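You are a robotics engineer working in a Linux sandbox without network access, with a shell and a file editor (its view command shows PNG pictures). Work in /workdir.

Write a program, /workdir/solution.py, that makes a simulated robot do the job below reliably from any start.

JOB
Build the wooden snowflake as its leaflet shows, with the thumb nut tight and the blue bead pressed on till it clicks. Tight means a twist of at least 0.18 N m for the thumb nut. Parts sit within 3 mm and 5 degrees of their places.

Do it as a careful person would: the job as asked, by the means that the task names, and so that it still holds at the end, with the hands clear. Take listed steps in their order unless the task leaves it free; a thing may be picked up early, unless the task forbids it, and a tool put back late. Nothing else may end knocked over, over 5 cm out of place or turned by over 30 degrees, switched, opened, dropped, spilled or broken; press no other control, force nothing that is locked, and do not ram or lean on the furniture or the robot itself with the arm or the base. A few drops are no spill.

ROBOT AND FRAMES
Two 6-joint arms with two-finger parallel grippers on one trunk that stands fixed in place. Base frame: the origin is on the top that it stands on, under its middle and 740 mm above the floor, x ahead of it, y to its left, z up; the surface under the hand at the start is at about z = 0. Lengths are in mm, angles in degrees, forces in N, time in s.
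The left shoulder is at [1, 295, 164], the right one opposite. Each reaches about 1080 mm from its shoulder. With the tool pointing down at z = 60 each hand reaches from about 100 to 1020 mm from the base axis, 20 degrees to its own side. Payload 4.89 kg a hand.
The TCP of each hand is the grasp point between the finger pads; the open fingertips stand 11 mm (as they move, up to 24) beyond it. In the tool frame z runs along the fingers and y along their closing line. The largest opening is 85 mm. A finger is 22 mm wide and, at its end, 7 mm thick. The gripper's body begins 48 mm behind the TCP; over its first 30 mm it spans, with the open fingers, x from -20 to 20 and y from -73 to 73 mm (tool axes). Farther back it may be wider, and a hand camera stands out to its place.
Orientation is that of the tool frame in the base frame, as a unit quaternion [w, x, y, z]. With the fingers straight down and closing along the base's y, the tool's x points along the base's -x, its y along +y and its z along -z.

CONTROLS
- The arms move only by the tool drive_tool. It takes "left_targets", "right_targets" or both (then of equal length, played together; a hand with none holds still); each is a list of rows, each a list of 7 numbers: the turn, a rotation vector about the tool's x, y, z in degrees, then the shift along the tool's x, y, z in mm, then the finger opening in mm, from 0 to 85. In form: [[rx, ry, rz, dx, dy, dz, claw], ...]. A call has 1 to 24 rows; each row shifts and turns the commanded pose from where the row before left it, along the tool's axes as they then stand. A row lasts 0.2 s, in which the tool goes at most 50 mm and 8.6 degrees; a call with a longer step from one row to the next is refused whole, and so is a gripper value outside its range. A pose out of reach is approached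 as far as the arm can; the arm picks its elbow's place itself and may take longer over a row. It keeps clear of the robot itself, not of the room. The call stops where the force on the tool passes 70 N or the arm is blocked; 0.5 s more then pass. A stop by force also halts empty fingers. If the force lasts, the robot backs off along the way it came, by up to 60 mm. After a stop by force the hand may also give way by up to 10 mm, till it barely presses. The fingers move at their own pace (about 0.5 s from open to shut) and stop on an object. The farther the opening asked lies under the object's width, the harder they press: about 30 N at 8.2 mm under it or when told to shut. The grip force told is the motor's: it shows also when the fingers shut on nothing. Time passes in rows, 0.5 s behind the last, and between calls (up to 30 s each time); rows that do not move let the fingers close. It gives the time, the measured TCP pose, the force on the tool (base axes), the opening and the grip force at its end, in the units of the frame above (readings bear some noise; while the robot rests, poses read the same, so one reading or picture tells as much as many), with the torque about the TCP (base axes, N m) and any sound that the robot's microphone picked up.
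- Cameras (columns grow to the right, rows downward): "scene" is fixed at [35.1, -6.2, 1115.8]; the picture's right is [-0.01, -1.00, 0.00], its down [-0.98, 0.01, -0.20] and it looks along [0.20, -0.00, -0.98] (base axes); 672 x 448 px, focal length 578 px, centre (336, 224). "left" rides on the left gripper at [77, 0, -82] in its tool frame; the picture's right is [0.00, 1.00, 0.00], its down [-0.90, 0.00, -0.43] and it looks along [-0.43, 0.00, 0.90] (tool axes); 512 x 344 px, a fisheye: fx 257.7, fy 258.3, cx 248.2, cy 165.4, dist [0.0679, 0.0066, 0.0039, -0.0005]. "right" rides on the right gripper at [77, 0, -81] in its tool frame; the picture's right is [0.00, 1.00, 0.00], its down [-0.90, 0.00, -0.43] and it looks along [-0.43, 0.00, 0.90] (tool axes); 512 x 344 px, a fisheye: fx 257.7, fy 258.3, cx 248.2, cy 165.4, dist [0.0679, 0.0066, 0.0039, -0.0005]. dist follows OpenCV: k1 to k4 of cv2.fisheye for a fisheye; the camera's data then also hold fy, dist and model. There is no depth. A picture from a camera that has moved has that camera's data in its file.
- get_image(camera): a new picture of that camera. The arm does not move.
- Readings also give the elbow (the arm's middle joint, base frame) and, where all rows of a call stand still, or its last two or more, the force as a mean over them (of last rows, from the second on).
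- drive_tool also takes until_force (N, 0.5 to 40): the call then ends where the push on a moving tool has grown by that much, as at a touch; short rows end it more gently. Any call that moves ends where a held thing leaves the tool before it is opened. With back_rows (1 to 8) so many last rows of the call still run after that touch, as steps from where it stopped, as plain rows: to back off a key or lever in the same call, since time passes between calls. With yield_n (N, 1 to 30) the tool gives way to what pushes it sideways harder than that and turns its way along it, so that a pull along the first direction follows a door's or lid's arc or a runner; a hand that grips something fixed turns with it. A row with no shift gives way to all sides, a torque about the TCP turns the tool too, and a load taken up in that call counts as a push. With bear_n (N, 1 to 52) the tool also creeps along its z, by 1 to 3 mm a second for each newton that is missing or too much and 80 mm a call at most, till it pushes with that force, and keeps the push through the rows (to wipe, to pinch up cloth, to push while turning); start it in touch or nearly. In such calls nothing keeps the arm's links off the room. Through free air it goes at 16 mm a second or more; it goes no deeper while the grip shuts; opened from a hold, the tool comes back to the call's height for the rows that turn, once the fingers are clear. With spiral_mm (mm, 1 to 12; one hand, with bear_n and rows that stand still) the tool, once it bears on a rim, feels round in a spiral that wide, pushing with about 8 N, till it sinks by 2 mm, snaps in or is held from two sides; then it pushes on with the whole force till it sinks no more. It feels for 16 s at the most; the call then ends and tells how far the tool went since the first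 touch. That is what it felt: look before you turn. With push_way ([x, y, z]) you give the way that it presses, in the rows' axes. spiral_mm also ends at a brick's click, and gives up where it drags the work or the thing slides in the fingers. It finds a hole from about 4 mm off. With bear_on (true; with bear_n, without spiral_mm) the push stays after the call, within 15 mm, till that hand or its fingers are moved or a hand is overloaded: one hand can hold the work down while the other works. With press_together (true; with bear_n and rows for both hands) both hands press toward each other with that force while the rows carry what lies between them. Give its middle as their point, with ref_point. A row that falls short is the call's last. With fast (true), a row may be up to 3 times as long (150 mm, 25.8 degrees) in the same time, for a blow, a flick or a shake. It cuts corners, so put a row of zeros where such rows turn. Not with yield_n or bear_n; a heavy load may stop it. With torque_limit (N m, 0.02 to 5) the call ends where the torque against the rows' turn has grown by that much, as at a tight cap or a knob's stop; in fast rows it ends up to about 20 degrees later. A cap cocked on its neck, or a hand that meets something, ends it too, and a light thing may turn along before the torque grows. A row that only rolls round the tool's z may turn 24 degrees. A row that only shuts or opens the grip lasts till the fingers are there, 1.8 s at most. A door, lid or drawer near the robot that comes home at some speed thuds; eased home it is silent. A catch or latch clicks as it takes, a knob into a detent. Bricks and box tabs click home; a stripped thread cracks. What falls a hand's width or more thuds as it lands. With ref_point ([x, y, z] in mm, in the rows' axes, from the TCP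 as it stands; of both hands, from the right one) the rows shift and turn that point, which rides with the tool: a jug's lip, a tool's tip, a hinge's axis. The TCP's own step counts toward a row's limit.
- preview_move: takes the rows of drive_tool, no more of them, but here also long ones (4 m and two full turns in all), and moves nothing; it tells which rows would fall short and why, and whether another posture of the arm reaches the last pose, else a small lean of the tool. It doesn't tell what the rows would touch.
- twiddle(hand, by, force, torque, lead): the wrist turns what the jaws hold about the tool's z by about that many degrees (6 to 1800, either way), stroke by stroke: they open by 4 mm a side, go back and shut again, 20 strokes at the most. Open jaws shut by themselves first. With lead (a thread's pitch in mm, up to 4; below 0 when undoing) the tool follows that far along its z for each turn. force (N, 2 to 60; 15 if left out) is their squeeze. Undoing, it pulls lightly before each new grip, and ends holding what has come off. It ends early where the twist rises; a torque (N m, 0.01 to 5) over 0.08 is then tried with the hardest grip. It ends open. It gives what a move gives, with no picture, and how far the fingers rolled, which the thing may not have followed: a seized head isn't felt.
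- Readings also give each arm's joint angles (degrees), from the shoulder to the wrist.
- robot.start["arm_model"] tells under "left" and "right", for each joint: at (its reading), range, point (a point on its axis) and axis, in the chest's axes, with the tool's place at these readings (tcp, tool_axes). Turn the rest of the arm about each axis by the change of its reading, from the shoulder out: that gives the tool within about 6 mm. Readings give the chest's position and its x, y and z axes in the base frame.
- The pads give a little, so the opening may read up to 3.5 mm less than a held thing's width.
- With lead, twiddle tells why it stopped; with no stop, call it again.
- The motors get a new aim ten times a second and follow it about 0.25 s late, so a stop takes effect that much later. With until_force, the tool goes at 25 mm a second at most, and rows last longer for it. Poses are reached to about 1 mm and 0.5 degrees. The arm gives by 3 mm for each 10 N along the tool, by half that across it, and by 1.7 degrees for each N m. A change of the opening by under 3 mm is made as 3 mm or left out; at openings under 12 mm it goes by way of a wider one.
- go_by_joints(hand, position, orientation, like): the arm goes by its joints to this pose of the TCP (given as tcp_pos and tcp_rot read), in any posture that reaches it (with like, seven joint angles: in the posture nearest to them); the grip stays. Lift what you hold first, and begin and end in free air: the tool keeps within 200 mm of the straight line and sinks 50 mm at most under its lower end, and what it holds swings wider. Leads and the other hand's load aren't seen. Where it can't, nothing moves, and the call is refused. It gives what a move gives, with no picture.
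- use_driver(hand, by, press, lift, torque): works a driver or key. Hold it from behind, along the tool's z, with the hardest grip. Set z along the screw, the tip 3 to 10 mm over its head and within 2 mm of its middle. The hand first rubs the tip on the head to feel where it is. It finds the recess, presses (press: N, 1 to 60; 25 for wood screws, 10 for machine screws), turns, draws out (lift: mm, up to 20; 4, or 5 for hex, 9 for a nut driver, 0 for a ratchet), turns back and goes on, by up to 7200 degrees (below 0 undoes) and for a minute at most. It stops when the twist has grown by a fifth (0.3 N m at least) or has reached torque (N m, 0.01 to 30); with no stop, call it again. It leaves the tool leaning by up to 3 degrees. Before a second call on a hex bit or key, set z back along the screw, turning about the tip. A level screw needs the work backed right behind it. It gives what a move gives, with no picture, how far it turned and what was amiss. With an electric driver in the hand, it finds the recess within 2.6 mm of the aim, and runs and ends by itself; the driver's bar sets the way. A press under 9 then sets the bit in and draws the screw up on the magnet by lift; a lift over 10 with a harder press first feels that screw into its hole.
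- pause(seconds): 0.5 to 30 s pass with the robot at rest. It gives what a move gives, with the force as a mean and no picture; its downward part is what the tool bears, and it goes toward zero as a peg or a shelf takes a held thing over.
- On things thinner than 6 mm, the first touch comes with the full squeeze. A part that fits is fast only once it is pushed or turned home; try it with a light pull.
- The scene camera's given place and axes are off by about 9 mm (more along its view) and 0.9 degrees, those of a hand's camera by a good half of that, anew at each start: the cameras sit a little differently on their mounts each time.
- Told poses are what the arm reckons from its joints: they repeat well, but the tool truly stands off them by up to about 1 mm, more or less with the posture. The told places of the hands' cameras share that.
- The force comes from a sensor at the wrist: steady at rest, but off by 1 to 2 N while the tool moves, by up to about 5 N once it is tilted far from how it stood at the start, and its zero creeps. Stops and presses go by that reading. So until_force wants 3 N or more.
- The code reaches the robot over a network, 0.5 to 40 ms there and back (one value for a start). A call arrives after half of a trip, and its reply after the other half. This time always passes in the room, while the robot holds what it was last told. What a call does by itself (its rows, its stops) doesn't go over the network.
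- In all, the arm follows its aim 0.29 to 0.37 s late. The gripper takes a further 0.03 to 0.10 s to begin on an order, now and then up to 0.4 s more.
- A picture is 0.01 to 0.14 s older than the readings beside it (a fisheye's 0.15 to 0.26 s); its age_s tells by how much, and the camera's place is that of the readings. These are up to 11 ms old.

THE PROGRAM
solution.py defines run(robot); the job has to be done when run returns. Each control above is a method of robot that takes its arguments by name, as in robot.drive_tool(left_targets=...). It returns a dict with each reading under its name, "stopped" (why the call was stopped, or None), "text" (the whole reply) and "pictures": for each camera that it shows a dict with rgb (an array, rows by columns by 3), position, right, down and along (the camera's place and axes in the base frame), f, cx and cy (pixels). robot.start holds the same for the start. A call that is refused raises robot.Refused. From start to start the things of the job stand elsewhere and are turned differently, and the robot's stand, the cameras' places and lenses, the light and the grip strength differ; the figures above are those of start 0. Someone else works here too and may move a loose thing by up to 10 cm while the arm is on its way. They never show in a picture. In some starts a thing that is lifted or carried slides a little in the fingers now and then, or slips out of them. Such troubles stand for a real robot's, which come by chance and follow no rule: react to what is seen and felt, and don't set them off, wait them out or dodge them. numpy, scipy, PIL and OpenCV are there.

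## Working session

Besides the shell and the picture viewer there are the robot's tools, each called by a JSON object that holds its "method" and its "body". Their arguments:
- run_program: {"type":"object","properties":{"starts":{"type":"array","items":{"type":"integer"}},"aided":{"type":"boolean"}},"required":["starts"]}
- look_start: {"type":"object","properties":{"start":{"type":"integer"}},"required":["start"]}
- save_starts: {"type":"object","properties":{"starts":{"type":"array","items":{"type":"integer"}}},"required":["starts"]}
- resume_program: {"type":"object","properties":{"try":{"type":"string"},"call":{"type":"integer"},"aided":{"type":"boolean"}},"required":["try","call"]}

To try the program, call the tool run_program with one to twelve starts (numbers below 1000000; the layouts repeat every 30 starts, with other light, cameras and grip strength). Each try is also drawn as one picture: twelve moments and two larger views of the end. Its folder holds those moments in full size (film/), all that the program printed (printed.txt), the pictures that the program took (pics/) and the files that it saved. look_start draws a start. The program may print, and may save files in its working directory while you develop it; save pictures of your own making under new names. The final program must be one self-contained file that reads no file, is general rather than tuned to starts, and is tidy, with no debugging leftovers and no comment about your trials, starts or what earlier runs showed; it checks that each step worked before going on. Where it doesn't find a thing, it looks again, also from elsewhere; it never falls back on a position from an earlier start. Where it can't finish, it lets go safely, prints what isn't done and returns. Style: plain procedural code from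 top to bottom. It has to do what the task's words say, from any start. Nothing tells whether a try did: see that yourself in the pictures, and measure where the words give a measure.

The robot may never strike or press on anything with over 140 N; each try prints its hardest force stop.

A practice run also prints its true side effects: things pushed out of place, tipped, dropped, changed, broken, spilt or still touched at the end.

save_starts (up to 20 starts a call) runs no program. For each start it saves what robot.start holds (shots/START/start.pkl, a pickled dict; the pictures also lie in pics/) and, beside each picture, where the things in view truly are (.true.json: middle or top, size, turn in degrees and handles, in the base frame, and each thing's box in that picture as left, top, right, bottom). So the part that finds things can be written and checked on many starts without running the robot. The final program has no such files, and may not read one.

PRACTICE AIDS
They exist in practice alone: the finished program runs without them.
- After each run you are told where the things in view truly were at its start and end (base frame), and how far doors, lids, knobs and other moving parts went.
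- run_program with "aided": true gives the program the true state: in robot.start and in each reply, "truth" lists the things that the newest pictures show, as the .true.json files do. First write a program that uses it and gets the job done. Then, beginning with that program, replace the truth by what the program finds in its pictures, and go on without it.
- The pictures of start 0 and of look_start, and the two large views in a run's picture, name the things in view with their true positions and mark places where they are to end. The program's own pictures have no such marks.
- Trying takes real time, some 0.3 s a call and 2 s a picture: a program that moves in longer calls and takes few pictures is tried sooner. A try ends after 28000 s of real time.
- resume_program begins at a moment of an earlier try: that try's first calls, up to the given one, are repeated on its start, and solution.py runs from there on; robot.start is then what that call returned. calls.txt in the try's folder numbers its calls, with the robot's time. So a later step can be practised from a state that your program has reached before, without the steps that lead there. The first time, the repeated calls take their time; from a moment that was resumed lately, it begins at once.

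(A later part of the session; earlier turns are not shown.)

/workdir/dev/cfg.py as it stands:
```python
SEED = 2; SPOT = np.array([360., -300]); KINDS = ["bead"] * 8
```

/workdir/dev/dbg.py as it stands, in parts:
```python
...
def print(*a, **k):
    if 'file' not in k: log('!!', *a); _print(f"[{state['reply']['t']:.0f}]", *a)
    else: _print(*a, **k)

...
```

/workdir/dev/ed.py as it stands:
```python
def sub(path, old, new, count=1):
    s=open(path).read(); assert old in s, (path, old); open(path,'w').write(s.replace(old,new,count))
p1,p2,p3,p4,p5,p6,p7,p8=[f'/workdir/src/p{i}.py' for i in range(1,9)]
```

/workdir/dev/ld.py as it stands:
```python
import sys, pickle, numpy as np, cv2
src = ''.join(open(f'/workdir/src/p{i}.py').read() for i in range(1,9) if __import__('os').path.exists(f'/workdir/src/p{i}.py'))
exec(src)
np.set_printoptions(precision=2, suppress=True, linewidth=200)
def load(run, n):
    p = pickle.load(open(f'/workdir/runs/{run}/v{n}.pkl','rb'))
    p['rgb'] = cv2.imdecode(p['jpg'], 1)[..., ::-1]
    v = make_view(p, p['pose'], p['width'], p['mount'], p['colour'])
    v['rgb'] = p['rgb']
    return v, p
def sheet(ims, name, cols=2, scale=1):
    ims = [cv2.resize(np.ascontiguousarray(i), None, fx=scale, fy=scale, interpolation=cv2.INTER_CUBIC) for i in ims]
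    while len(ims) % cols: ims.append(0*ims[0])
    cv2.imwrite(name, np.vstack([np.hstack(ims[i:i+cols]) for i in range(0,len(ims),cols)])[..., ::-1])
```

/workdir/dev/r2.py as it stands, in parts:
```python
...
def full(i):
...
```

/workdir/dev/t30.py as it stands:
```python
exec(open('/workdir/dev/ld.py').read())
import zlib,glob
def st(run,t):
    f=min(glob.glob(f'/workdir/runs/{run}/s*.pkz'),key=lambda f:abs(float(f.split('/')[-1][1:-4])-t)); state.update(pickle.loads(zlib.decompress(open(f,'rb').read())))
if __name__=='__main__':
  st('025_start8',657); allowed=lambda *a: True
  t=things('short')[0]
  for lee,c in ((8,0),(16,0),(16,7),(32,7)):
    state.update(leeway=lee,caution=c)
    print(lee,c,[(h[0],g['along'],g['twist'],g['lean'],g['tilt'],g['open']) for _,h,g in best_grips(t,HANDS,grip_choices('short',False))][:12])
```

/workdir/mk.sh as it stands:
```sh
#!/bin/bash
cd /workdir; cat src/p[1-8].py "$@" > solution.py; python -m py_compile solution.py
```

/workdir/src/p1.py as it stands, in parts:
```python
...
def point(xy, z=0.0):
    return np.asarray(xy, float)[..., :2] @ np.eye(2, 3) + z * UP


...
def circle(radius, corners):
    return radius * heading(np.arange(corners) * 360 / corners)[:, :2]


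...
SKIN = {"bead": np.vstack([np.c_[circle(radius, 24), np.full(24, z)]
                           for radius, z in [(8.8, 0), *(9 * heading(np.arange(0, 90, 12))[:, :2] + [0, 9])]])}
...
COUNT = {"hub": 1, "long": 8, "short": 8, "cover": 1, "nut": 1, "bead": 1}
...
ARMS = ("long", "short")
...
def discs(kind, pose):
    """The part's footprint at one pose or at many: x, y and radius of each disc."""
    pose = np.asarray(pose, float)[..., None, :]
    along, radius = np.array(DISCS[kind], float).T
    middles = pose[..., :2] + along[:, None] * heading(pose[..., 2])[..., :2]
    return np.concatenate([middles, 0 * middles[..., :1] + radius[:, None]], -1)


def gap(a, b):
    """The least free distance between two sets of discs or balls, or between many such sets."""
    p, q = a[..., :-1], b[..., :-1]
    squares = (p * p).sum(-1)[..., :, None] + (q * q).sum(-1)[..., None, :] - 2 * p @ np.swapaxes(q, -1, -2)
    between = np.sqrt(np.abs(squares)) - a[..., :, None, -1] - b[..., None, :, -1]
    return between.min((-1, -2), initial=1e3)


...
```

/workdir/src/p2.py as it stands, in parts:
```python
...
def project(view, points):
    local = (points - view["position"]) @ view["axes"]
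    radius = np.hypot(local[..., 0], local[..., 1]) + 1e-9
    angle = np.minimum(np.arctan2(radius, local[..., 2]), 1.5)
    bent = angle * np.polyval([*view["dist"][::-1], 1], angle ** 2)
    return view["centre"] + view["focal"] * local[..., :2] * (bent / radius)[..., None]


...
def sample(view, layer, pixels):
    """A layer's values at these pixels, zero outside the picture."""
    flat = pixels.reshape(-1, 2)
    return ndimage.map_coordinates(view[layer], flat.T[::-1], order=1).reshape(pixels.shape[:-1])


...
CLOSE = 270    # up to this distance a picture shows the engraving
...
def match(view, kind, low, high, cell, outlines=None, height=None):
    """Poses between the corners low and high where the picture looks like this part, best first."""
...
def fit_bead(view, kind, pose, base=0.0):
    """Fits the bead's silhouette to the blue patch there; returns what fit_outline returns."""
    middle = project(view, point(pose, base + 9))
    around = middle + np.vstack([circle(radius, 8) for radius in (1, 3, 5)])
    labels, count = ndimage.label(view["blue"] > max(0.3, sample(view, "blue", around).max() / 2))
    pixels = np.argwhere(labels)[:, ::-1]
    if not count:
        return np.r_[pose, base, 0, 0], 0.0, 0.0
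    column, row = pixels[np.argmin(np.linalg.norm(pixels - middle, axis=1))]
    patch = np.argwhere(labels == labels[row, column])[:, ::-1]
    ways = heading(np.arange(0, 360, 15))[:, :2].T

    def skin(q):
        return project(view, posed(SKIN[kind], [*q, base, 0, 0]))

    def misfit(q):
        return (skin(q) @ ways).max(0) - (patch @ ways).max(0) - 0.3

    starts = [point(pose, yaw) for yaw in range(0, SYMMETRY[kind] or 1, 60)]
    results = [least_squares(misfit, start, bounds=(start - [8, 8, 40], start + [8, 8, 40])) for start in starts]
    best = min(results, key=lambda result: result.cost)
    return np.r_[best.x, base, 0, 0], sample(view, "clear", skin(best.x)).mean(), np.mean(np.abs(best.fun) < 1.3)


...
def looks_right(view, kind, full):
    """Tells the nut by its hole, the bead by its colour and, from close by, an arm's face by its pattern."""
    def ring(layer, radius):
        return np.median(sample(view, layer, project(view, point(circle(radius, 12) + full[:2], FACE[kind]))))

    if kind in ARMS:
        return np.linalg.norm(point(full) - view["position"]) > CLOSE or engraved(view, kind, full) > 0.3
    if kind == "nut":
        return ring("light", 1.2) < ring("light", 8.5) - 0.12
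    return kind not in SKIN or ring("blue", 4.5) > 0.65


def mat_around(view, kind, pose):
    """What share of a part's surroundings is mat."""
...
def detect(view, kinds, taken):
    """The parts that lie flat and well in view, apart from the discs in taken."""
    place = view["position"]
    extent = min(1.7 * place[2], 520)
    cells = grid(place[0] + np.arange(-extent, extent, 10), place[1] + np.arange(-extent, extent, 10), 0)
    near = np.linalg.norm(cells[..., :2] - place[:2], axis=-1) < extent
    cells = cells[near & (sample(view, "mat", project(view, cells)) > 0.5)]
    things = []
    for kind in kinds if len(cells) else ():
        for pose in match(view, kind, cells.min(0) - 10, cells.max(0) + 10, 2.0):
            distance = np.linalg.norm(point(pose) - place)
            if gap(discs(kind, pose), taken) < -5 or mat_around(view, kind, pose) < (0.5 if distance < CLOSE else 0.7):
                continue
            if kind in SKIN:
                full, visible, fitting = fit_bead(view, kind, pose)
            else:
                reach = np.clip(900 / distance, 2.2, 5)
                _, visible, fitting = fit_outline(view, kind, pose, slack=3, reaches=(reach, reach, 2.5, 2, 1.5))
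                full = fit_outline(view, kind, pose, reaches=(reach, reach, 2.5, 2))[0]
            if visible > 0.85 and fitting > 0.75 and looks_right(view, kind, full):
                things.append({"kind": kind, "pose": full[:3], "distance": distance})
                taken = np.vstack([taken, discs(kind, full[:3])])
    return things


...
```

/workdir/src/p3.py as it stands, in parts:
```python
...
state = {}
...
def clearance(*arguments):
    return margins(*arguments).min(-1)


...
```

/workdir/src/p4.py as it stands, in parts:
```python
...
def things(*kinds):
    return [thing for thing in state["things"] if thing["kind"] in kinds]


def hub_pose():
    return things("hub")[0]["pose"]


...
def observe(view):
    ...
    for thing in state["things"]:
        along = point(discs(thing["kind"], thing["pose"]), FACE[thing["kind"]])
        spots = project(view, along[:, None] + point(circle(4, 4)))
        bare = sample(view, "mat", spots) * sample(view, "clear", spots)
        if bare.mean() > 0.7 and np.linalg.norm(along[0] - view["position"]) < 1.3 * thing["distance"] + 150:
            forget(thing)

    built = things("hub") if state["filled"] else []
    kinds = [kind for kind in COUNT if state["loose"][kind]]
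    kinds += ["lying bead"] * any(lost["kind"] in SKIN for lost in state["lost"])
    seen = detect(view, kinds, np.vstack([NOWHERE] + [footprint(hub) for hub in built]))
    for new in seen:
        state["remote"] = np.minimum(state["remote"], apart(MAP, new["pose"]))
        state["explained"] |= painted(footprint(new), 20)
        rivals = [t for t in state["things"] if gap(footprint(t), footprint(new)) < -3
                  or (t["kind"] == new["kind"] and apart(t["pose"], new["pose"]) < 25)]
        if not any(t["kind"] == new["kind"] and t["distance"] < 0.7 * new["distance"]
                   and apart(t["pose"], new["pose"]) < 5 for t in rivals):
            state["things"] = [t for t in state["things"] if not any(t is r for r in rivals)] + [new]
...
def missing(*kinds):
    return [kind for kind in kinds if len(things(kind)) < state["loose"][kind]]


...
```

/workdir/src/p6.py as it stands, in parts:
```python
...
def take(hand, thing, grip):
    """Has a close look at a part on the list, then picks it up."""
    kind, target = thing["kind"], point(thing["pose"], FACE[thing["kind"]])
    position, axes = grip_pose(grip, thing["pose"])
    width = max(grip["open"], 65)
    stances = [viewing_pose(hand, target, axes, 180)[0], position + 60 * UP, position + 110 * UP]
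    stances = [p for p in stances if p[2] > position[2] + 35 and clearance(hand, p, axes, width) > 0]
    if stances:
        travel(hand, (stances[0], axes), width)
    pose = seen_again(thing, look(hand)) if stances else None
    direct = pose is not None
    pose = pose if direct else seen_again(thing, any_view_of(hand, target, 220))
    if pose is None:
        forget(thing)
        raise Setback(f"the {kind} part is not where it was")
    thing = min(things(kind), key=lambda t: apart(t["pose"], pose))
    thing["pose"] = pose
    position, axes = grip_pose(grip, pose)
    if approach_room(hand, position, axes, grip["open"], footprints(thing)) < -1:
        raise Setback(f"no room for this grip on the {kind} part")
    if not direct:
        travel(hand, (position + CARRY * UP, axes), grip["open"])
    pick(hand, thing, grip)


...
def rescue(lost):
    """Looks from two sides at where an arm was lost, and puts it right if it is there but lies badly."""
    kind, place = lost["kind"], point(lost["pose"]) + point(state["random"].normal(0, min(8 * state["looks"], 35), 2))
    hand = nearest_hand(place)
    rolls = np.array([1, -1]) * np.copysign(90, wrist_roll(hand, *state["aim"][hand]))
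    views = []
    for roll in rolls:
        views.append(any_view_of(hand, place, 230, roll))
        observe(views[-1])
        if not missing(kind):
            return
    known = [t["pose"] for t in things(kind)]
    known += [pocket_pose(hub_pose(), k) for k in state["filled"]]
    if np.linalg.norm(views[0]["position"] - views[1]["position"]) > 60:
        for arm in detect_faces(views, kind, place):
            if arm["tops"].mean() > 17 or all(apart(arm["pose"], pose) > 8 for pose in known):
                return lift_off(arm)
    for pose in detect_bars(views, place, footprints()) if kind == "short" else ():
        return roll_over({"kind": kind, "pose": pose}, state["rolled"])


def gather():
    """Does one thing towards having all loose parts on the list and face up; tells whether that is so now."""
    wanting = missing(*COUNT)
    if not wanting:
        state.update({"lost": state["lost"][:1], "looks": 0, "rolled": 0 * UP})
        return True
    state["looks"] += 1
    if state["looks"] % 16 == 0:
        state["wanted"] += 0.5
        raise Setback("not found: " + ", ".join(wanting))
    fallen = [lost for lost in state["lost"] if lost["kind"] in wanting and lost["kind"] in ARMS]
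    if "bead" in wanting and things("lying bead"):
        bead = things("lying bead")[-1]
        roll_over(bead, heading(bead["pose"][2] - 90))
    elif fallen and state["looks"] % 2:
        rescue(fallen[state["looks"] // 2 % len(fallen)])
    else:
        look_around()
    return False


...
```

View /workdir/pics/a.png

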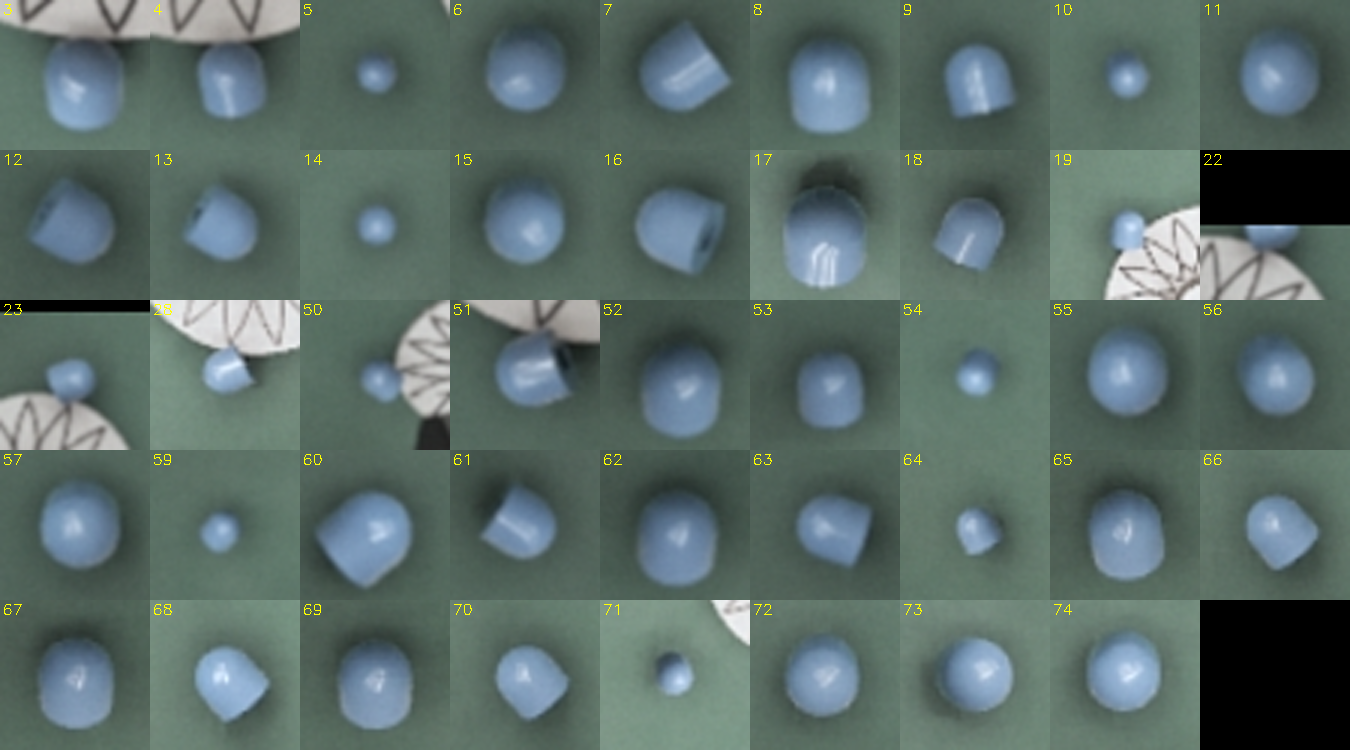

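```bash
cd /workdir && cat > /tmp/e.py <<'EOF'
exec(open('/workdir/dev/ed.py').read())
sub(p2,'''        return (skin(q) @ ways).max(0) - (patch @ ways).max(0) - 0.3
''','''        excess = (patch @ ways).max(0) - (skin(q) @ ways).max(0)
        return excess - np.clip(excess.mean(), -0.5, 0.6)    # less what blur accounts for
''')
EOF
python /tmp/e.py; python dev/t43.py | sed 's/vis 1.00//g; s/ok True//g'
```

```text
3 | 183 | around 0.44 | [ 428.45 -229.41   -0.98]  fit 0.96 rms 0.56  | [ 428.46 -229.46  201.82]  fit 0.96 rms 0.52 
4 | 225 | around 0.61 | [ 430.44 -228.44   18.72]  fit 0.92 rms 0.60  | [ 434.26 -226.65   23.78]  fit 0.96 rms 0.59 
5 | 388 | around 1.00 | [ 401.11 -171.71   22.95]  fit 1.00 rms 0.20  | [ 403.18 -169.25   51.35]  fit 1.00 rms 0.44 
6 | 187 | around 1.00 | [ 401.52 -172.02   -4.78]  fit 1.00 rms 0.25  | [ 400.4  -172.25  173.82]  fit 0.79 rms 0.97 
7 | 202 | around 1.00 | [ 333.55 -288.18   19.86]  fit 0.71 rms 1.26  | [ 334.04 -285.58  100.81]  fit 1.00 rms 0.27 
8 | 184 | around 0.81 | [ 335.21 -292.09   18.43]  fit 0.92 rms 0.75  | [ 335.4  -292.15  282.78]  fit 0.96 rms 0.72 
9 | 226 | around 1.00 | [ 334.76 -288.19  -30.84]  fit 0.67 rms 1.24  | [ 334.48 -285.3    98.53]  fit 1.00 rms 0.25 
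10 | 359 | around 1.00 | [ 302.44 -192.38    8.18]  fit 1.00 rms 0.25  | [ 302.08 -188.1    93.13]  fit 1.00 rms 0.30 
11 | 186 | around 1.00 | [ 302.22 -192.6    -7.79]  fit 1.00 rms 0.27  | [ 303.84 -190.37   60.74]  fit 0.79 rms 0.95 
12 | 201 | around 1.00 | [ 348.84 -222.11  -15.57]  fit 0.79 rms 1.00  | [ 350.03 -223.02  285.13]  fit 1.00 rms 0.46 
13 | 227 | around 1.00 | [ 348.88 -222.17  -15.79]  fit 0.75 rms 1.03  | [ 349.83 -223.28  279.26]  fit 1.00 rms 0.37 
14 | 379 | around 1.00 | [ 355.08 -195.42   18.48]  fit 1.00 rms 0.19  | [ 354.28 -193.79  116.3 ]  fit 1.00 rms 0.53 
15 | 186 | around 1.00 | [ 354.8  -195.16   -4.89]  fit 1.00 rms 0.36  | [ 353.17 -197.45  236.46]  fit 0.79 rms 0.91 
16 | 202 | around 1.00 | [ 407.39 -243.26  -35.73]  fit 0.62 rms 1.32  | [ 407.27 -244.6   303.58]  fit 1.00 rms 0.32 
17 | 174 | around 0.81 | [ 403.85 -239.52   -1.94]  fit 0.96 rms 0.59  | [ 406.99 -244.    304.35]  fit 1.00 rms 0.42 
18 | 238 | around 1.00 | [ 405.03 -241.57  -29.96]  fit 0.79 rms 0.94  | [ 406.95 -243.61  305.62]  fit 1.00 rms 0.24 
19 | 414 | around 0.67 | [ 437.86 -235.24   18.3 ]  fit 1.00 rms 0.59  | [ 434.96 -234.23  152.5 ]  fit 1.00 rms 0.52 
22 | 321 | around 0.25 | [ 438.99 -233.76  -19.8 ] vis 0.23 fit 0.29 rms 2.62  | [ 440.72 -233.65  302.66] vis 0.34 fit 0.50 rms 2.31 
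23 | 376 | around 0.63 | [ 437.48 -237.73    3.54]  fit 0.96 rms 0.76  | [ 438.8  -237.68  309.03]  fit 1.00 rms 0.54 
28 | 335 | around 0.64 | [ 435.72 -234.81   -0.62]  fit 0.96 rms 0.66  | [ 434.49 -234.3   162.77]  fit 1.00 rms 0.58 
50 | 405 | around 0.52 | [ 439.31 -240.63   18.15]  fit 0.96 rms 0.71  | [ 440.24 -239.91  308.75]  fit 1.00 rms 0.47 
51 | 209 | around 0.62 | [ 435.13 -237.03   -7.83]  fit 0.46 rms 1.55  | [ 435.12 -235.17  154.34]  fit 0.83 rms 0.91 
52 | 184 | around 0.88 | [ 442.61 -237.77    3.29]  fit 1.00 rms 0.35  | [ 442.73 -237.84  -26.73]  fit 1.00 rms 0.34 
53 | 226 | around 0.88 | [ 441.   -237.13   32.25]  fit 0.92 rms 0.82  | [ 437.31 -234.96  154.25]  fit 1.00 rms 0.25 
54 | 368 | around 0.90 | [ 417.45 -190.     12.38]  fit 1.00 rms 0.24  | [ 415.4  -184.97  110.42]  fit 1.00 rms 0.19 
55 | 186 | around 1.00 | [ 417.44 -189.99  -17.12]  fit 1.00 rms 0.30  | [ 418.28 -187.31   71.75]  fit 0.96 rms 0.77 
56 | 209 | around 1.00 | [ 335.36 -327.63  -15.47]  fit 1.00 rms 0.28  | [ 333.92 -324.17  113.94]  fit 0.96 rms 0.57 
57 | 186 | around 1.00 | [ 335.35 -327.33    4.32]  fit 1.00 rms 0.31  | [ 336.64 -324.8    61.8 ]  fit 0.88 rms 0.89 
59 | 443 | around 0.88 | [ 299.03 -337.     15.34]  fit 1.00 rms 0.34  | [ 297.04 -332.72  111.61]  fit 1.00 rms 0.22 
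60 | 186 | around 1.00 | [ 298.6  -334.03   -1.38]  fit 0.33 rms 1.91  | [ 297.02 -332.16  116.01]  fit 0.96 rms 0.60 
61 | 228 | around 1.00 | [ 297.87 -332.42   -0.35]  fit 0.83 rms 0.95  | [ 296.68 -331.68  114.37]  fit 1.00 rms 0.38 
62 | 184 | around 0.88 | [ 299.89 -337.47   15.75]  fit 1.00 rms 0.54  | [ 299.74 -337.68  293.76]  fit 1.00 rms 0.51 
63 | 227 | around 1.00 | [ 297.17 -334.61  -15.22]  fit 0.46 rms 1.47  | [ 297.15 -332.4   112.74]  fit 1.00 rms 0.52 
64 | 364 | around 1.00 | [ 295.61 -334.02  -14.16]  fit 0.88 rms 0.81  | [ 296.56 -330.65  110.37]  fit 1.00 rms 0.42 
65 | 196 | around 0.88 | [ 298.28 -336.49   15.38]  fit 1.00 rms 0.43  | [ 296.25 -331.22  113.38]  fit 1.00 rms 0.32 
66 | 238 | around 1.00 | [ 297.25 -333.81   40.  ]  fit 0.50 rms 1.43  | [ 296.58 -331.19  115.5 ]  fit 1.00 rms 0.44 
67 | 192 | around 0.88 | [ 298.58 -336.2     8.87]  fit 1.00 rms 0.29  | [ 296.24 -331.17  114.44]  fit 1.00 rms 0.25 
68 | 237 | around 1.00 | [ 297.07 -333.8    30.85]  fit 0.58 rms 1.33  | [ 296.44 -331.3   115.93]  fit 1.00 rms 0.40 
69 | 197 | around 0.88 | [ 298.66 -336.52  -20.14]  fit 1.00 rms 0.26  | [ 296.25 -331.36  114.46]  fit 1.00 rms 0.30 
70 | 238 | around 1.00 | [ 297.07 -333.85   30.82]  fit 0.62 rms 1.24  | [ 296.47 -331.19  113.7 ]  fit 1.00 rms 0.40 
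71 | 401 | around 1.00 | [ 397.02 -229.3   -32.75]  fit 1.00 rms 0.16  | [ 394.13 -231.94  218.38]  fit 1.00 rms 0.27 
72 | 197 | around 1.00 | [ 396.55 -230.08  -30.13]  fit 1.00 rms 0.26  | [ 394.77 -227.98  124.41]  fit 0.83 rms 0.82 
73 | 207 | around 1.00 | [ 375.77 -262.78   20.78]  fit 1.00 rms 0.30  | [ 374.12 -264.76  233.81]  fit 0.79 rms 1.08 
74 | 199 | around 1.00 | [ 375.46 -263.19  -32.01]  fit 1.00 rms 0.35  | [ 373.8  -261.19  118.82]  fit 0.88 rms 0.88 
```

```bash
cd /workdir && cat > /tmp/e.py <<'EOF'
exec(open('/workdir/dev/ed.py').read())
sub(p2,'''    return np.r_[best.x, base, 0, 0], sample(view, "clear", skin(best.x)).mean(), np.mean(np.abs(best.fun) < 1.3)
''','''    return np.r_[best.x, base, 0, 0], sample(view, "clear", skin(best.x)).mean(), np.exp(-best.fun ** 2 / 2.3).mean()
''')
sub(p2,'''    return kind not in SKIN or ring("blue", 4.5) > 0.65
''','''    if kind == "lying bead" and fit_bead(view, "bead", full[:3])[2] > 0.9:    # it may as well be standing
        return False
    return kind not in SKIN or ring("blue", 4.5) > 0.65
''')
sub(p2,'''            if gap(discs(kind, pose), taken) < -5 or mat_around(view, kind, pose) < (0.5 if distance < CLOSE else 0.7):
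''','''            if gap(discs(kind, pose), taken) < -5 or mat_around(view, kind, pose) < (0.4 if distance < CLOSE else 0.7):
''') if 0 else None
sub(p4,'''    kinds = [kind for kind in COUNT if state["loose"][kind]]
    kinds += ["lying bead"] * any(lost["kind"] in SKIN for lost in state["lost"])
''','''    kinds = ["lying bead"] * any(lost["kind"] in SKIN for lost in state["lost"])
    kinds += [kind for kind in COUNT if state["loose"][kind]]
''')
sub(p6,'''    stances = [p for p in stances if p[2] > position[2] + 35 and clearance(hand, p, axes, width) > 0]
''','''    stances = [p for p in stances if p[2] > position[2] + 35 and clearance(hand, p, axes, width) > 0
               and kind != "lying bead"]    # only a view from above shows how the bead lies
''')
sub(p6,'''    """Looks from two sides at where an arm was lost, and puts it right if it is there but lies badly."""
    kind, place = lost["kind"], point(lost["pose"]) + point(state["random"].normal(0, min(8 * state["looks"], 35), 2))
''','''    """Looks from two sides at where a part was lost; an arm that is there but lies badly is put right."""
    kind, place = sort_of(lost), point(lost["pose"]) + point(state["random"].normal(0, min(8 * state["looks"], 35), 2))
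''')
sub(p6,'''        if not missing(kind):
            return
    known''','''        if not missing(kind) or (kind == "bead" and things("lying bead")):
            return
    known''')
sub(p6,'''    if np.linalg.norm(views[0]["position"] - views[1]["position"]) > 60:''','''    if kind in ARMS and np.linalg.norm(views[0]["position"] - views[1]["position"]) > 60:''')
sub(p6,'''if lost["kind"] in wanting and lost["kind"] in ARMS]''','''if sort_of(lost) in wanting]''')
sub(p4,'''def hub_pose():''','''def sort_of(thing):
    """Which part of the kit a thing is, however it lies."""
    return thing["kind"].split()[-1]


def hub_pose():''')
EOF
python /tmp/e.py; cat > dev/t44.py <<'EOF'
__name__='x'; exec(open('/workdir/dev/t30.py').read())
import glob,re,sys
from multiprocessing import Pool
def one(run):
    out=[]
    for n in range(1,200):
        try: v,p=load(run,n)
        except FileNotFoundError: break
        b=[t for t in p['things'] if t['kind']=='bead']
        if not b or p['held'] and p['held']['kind']=='bead': continue
        xy=b[0]['pose'][:2]; d=np.linalg.norm(point(xy)-v['position'])
        if d>450 or sample(v,'clear',project(v,point(circle(15,8)+xy,9))).min()<0.99: continue
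        ms=match(v,'bead',xy-30,xy+30,2.0)
        if not len(ms): out.append(f'{n}:{d:.0f}:none'); continue
        f,vis,fit=fit_bead(v,'bead',ms[0])
        out.append(f'{n}:{d:.0f}:{fit:.2f}')
    return run+' '+' '.join(out)
with Pool(4) as P:
    for r in P.imap(one,sorted(x.split('/')[-1] for x in glob.glob('/workdir/runs/036_*'))): print(r)
EOF
python dev/t44.py
```

```text
Traceback (most recent call last):
  File "/workdir/dev/t44.py", line 19, in <module>
    for r in P.imap(one,sorted(x.split('/')[-1] for x in glob.glob('/workdir/runs/036_*'))): print(r)
             ~~~~~~^^^^^^^^^^^^^^^^^^^^^^^^^^^^^^^^^^^^^^^^^^^^^^^^^^^^^^^^^^^^^^^^^^^^^^^^
_pickle.PicklingError: Can't pickle <function one at 0x7f22c5997740>: import of module 'x' failed
```

```bash
cd /workdir && python - <<'EOF'
s=open('dev/t44.py').read()
s=s[:s.index('with Pool')]+"for r in sorted(x.split('/')[-1] for x in glob.glob('/workdir/runs/036_*')): print(one(r))\n"
open('dev/t44.py','w').write(s)
EOF
python dev/t44.py
```

```text
036_start27 59:229:0.98 60:329:0.33 66:322:0.73 70:216:0.97 79:219:0.96 80:403:0.34 91:190:0.98
036_start28 5:315:0.98 7:248:0.98 8:314:0.99 11:209:0.98 12:267:0.98 18:241:0.97 32:215:0.97 46:280:0.98 47:209:0.95 48:198:0.41 49:285:0.90 59:304:0.74 63:203:0.93 64:188:0.95 65:183:0.60 76:242:0.83 79:248:0.89 80:347:0.98 89:304:0.98 93:188:0.97
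036_start29 13:413:0.98 54:355:0.26 62:221:0.97 65:208:0.98 73:196:0.96 90:189:0.97
036_start30 14:340:0.49 20:335:0.26 35:346:0.24 45:195:0.96 48:264:0.98 51:304:0.97 57:201:0.95 67:239:0.97 78:413:0.98 79:413:0.98 82:414:0.96 89:187:0.96
036_start31 3:386:0.98 19:340:0.65 47:355:0.57 74:299:0.45 88:195:0.97
036_start32 15:364:0.97 49:334:0.23 54:293:0.82 71:275:0.97 79:218:0.97 91:187:0.97
036_start33 63:191:0.97 93:199:0.98
036_start34 56:434:0.22 95:205:0.96 96:195:0.92
036_start35 19:396:0.96 55:341:none 58:301:none 78:305:0.98 87:371:0.04 88:370:none 91:357:none 92:325:none 93:333:0.95 96:353:none 106:272:0.43 120:181:0.97 121:182:0.95
036_start36 5:420:0.26 23:353:0.30 50:191:0.96 56:216:0.99 67:196:0.95 78:296:0.94 79:290:0.24 81:439:0.75 100:188:0.98
036_start38 6:322:0.92 22:276:0.92 29:267:0.24 30:270:0.20 40:258:0.24 41:262:0.16 52:252:0.91 73:350:0.98 76:194:0.96 86:194:0.97
036_start41 4:415:0.98 6:277:0.68 7:280:0.96 13:294:0.77 17:333:0.63 18:194:0.94 20:256:0.97 23:253:0.96 29:206:0.96 30:241:0.98 31:259:0.95 34:245:0.97 44:365:0.48 64:206:0.93 72:295:0.96 74:243:0.98 76:377:0.99 81:305:0.94 82:292:0.95 88:305:0.96 89:341:0.81 92:361:0.99 94:278:0.97 95:298:0.98 106:330:0.89 107:316:0.95 109:290:0.96 110:269:0.97 116:263:0.98 117:303:0.94 120:348:0.78 121:308:0.95 124:279:0.95 125:250:0.98 128:264:0.98 129:230:0.97 131:267:0.97 132:271:0.98 143:304:0.97 144:283:0.96 147:296:0.96 148:323:0.96
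```

```bash
cd /workdir && echo 'SEED = 5; SPOT = np.array([380., -270]); KINDS = ["bead"] * 8' > dev/cfg.py && ./mk.sh dev/dbg.py dev/blob_.py dev/cfg.py dev/r_round.py
```

```text
(no output)
```

{"method": "resume_program", "body": {"try": "036_start33", "call": 504}}

```text
start 33: the program ran to its end; ended at 1122 s after 281 calls; force stops 0; side effects: none; picture: runs/043_start33/film.png
truly, at the start (base frame, mm): snowflake hub middle [324.0, 77.0, 25.0], turned 177.0 degrees; long snowflake arm middle [368.0, 215.0, 6.0], turned -7.0 degrees; short snowflake arm middle [279.0, -160.0, 6.0], turned 69.0 degrees; long snowflake arm middle [197.0, 342.0, 6.0], turned -12.0 degrees; short snowflake arm middle [272.0, -356.0, 6.0], turned -12.0 degrees; long snowflake arm middle [288.0, 415.0, 6.0], turned -3.0 degrees; short snowflake arm middle [523.0, -403.0, 6.0], turned -107.0 degrees; long snowflake arm middle [156.0, 205.0, 6.0], turned -80.0 degrees; short snowflake arm middle [378.0, -272.0, 6.0], turned -74.0 degrees; long snowflake arm middle [475.0, 215.0, 6.0], turned -102.0 degrees; short snowflake arm middle [193.0, 78.0, 6.0], turned -122.0 degrees; long snowflake arm middle [365.0, 289.0, 6.0], turned -7.0 degrees; short snowflake arm middle [361.0, -162.0, 6.0], turned -167.0 degrees; long snowflake arm middle [272.0, 483.0, 6.0], turned -171.0 degrees; short snowflake arm middle [608.0, -324.0, 6.0], turned 148.0 degrees; long snowflake arm middle [556.0, 430.0, 6.0], turned -125.0 degrees
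truly, at the end (base frame, mm): snowflake hub middle [324.0, 76.0, 25.0], turned 176.0 degrees; long snowflake arm middle [254.0, 14.0, 6.0], turned -138.0 degrees; short snowflake arm middle [360.0, 150.0, 6.0], turned 63.0 degrees; long snowflake arm middle [318.0, -17.0, 6.0], turned -93.0 degrees; short snowflake arm middle [397.0, 40.0, 6.0], turned -27.0 degrees; long snowflake arm middle [331.0, 169.0, 6.0], turned 86.0 degrees; short snowflake arm middle [251.0, 112.0, 6.0], turned 154.0 degrees; long snowflake arm middle [394.0, 138.0, 6.0], turned 41.0 degrees; short snowflake arm middle [350.0, -2.0, 6.0], turned -71.0 degrees; long snowflake arm middle [386.0, 6.0, 6.0], turned -47.0 degrees; short snowflake arm middle [298.0, 154.0, 6.0], turned 108.0 degrees; long snowflake arm middle [417.0, 70.0, 6.0], turned -4.0 degrees; short snowflake arm middle [287.0, 3.0, 6.0], turned -116.0 degrees; long snowflake arm middle [261.0, 147.0, 6.0], turned 131.0 degrees; short snowflake arm middle [246.0, 50.0, 6.0], turned -162.0 degrees; long snowflake arm middle [231.0, 82.0, 6.0], turned 176.0 degrees
```

```bash
cd /workdir && grep -v "^\[[0-9]*\] *\(plan\|drive\)" runs/043*/log.txt | cut -c1-150
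```

```text
[737] obs 1 right [ 600. -258.  191.] seen b list bchn
[744] took right bead [ 654.59 -255.59    0.  ] cost 0 w 17.7 31.8 [ 0.43 -0.2  26.6 ]
[754] obs 2 right [ 271. -209.  202.] seen lc list chln
[754] DROP bead 2 [ 329.27 -192.1    -0.34] []
[757] obs 3 right [ 308. -162.  230.] seen l list chln
[765] took right lying bead [ 375.48 -159.1   315.5 ] cost 200 w 17.2 34.9 [11.25 -0.07 25.4 ]
[774] put [ 390.   -175.    247.58]
[774] ROLLED [ 375.48 -159.1   315.5 ] [-0.93  0.38  0.  ]
[777] obs 4 right [ 361. -116.  231.] seen cb list bchn
[780] obs 5 right [ 390. -119.  192.] seen b list bchn
[788] took right bead [ 388.63 -173.85  -35.19] cost 0 w 17.9 36.7 [ 0.17 -0.15 26.1 ]
[795] obs 6 right [ 293. -217.  202.] seen l list chln
[795] DROP bead 6 [ 264.55 -275.28  -35.19] []
[798] obs 7 right [ 354. -165.  229.] seen lcn list chln
[812] took right lying bead [ 338.15 -231.28  290.23] cost 120 w 17.2 31.4 [ 5.65  0.21 27.6 ]
[819] put [ 330.   -180.    306.04]
[819] ROLLED [ 338.15 -231.28  290.23] [-0.81 -0.59  0.  ]
[822] obs 8 right [ 347. -257.  229.] seen lc list chln
[832] obs 9 left [ 303. -203.  215.] seen lcn list chln
[840] took left lying bead [ 323.01 -141.19  228.97] cost 120 w 17.7 29.9 [ 5.33  0.01 27.7 ]
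[848] put [ 275.   -150.    246.41]
[848] ROLLED [ 323.01 -141.19  228.97] [-0.92  0.4   0.  ]
[851] obs 10 left [ 226. -196.  218.] seen nb list bchn
[854] obs 11 left [ 220. -155.  178.] seen nb list bchn
[862] took left bead [ 272.7  -151.62    6.79] cost 0 w 17.2 32.2 [ 0.12  0.   26.5 ]
[870] obs 12 left [ 232. -196.  189.] seen ln list chln
[870] DROP bead 12 [ 275.48 -174.72    6.79] []
[873] obs 13 left [ 267. -177.  217.] seen l list chln
[881] took left lying bead [ 330.13 -161.73  234.93] cost 120 w 17.7 31.5 [ 5.39  0.08 27.9 ]
[889] put [ 305.   -120.    244.08]
[889] ROLLED [ 330.13 -161.73  234.93] [-0.9   0.43  0.  ]
[892] obs 14 left [ 255. -163.  219.] seen cb list bchn
[895] obs 15 left [ 257. -150.  180.] seen nb list bchn
[902] took left bead [ 300.24 -121.95   35.12] cost 0 w 17.9 36.6 [ 0.11 -0.03 25.3 ]
[910] obs 16 left [ 299. -161.  190.] seen l list chln
[910] DROP bead 16 [ 352.59 -119.74   35.23] []
[912] obs 17 left [ 301. -166.  219.] seen l list chln
[920] took left lying bead [ 358.39 -135.39  194.8 ] cost 120 w 17.7 34.0 [ 4.81  0.03 28.4 ]
[927] put [ 320.  -155.   164.8]
[927] ROLLED [ 358.39 -135.39  194.8 ] [0.26 0.97 0.  ]
[931] obs 18 left [ 245. -179.  218.] seen ln list chln
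[933] obs 19 left [ 268. -197.  217.] seen ln list chln
[943] took left lying bead [ 326.43 -167.75  302.13] cost 200 w 17.2 31.1 [11.  -0.  25.2]
[950] put [ 355.   -175.    293.88]
[950] ROLLED [ 326.43 -167.75  302.13] [-0.91 -0.41  0.  ]
[954] obs 20 left [ 404. -144.  218.] seen nb list bchn
[957] obs 21 left [ 410. -173.  179.] seen b list bchn
[964] took left bead [ 357.28 -177.86    8.86] cost 0 w 17.9 34.7 [ 0.64 -0.09 26.  ]
[971] obs 22 left [ 312. -238.  190.] seen n list chn
[971] DROP bead 22 [ 239.55 -248.71    8.74] []
[974] obs 23 left [ 285. -218.  219.] seen ln list chln
[976] obs 24 left [ 408. -247.  218.] seen ln list chln
[985] took left lying bead [ 344.76 -260.43   75.23] cost 120 w 17.7 30.9 [ 4.99 -0.09 28.1 ]
[993] put [ 340.   -200.    102.15]
[993] ROLLED [ 344.76 -260.43   75.23] [0.98 0.21 0.  ]
[997] obs 25 left [ 399. -166.  218.] seen nb list bchn
[999] obs 26 left [ 390. -174.  179.] seen b list bchn
[1006] took left bead [ 341.4  -192.75    4.96] cost 0 w 17.9 34.4 [ 0.29  0.2  26.6 ]
[1013] obs 27 left [ 297. -281.  190.] seen  list chn
[1013] DROP bead 27 [ 229.43 -309.82    4.96] []
[1016] obs 28 left [ 292. -263.  218.] seen n list chn
[1022] obs 29 left [ 214. -284.  228.] seen l list chln
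[1025] obs 30 left [ 296. -321.  218.] seen ln list chln
[1033] took left lying bead [ 342.74 -278.06  186.09] cost 120 w 17.2 30.7 [ 4.98 -0.06 27.9 ]
[1041] put [ 310. -175.  189.]
[1041] ROLLED [ 342.74 -278.06  186.09] [-0.16  0.99  0.  ]
[1044] obs 31 left [ 243. -194.  218.] seen nb list bchn
[1047] obs 32 left [ 258. -184.  179.] seen b list bchn
[1053] took left bead [ 309.91 -175.58   -7.05] cost 0 w 17.7 30.8 [-0.28 -0.07 26.2 ]
[1061] obs 33 left [ 244. -188.  190.] seen ln list chln
[1061] DROP bead 33 [ 294.49 -161.76   -7.05] []
[1064] obs 34 left [ 213. -209.  218.] seen lcn list chln
[1073] took left lying bead [ 277.76 -194.18  -21.13] cost 200 w 17.7 31.2 [11.58 -0.01 25.9 ]
[1081] put [ 295.   -200.    342.68]
[1081] ROLLED [ 277.76 -194.18  -21.13] [-0.3  -0.95  0.  ]
[1084] obs 35 left [ 241. -245.  218.] seen nb list bchn
[1087] obs 36 left [ 254. -231.  180.] seen nb list bchn
[1094] took left bead [ 297.29 -201.29   36.47] cost 0 w 17.2 32.9 [-0.02 -0.17 25.9 ]
[1102] obs 37 left [ 352. -181.  190.] seen lc list chln
[1102] DROP bead 37 [ 399.52 -140.25   36.62] []
[1104] obs 38 left [ 322. -180.  218.] seen l list chln
[1112] took left lying bead [ 379.24 -149.41  216.35] cost 120 w 17.7 30.7 [ 5.72  0.08 27.4 ]
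[1119] put [ 345.   -180.    231.93]
[1119] ROLLED [ 379.24 -149.41  216.35] [-0.79  0.62  0.  ]
[1122] obs 39 left [ 309. -242.  218.] seen nb list bchn
```

```bash
cd /workdir && ./mk.sh dev/dbg.py && awk 'length>120{print FILENAME": "FNR}' src/p*.py; python -m pyflakes solution.py 2>&1 | head; rm -rf src_044; cp -r src src_044; df -h . | tail -1
```

```text
python3.13: No module named pyflakes
/dev/vda        252G  5.9G   76G   8% /
```

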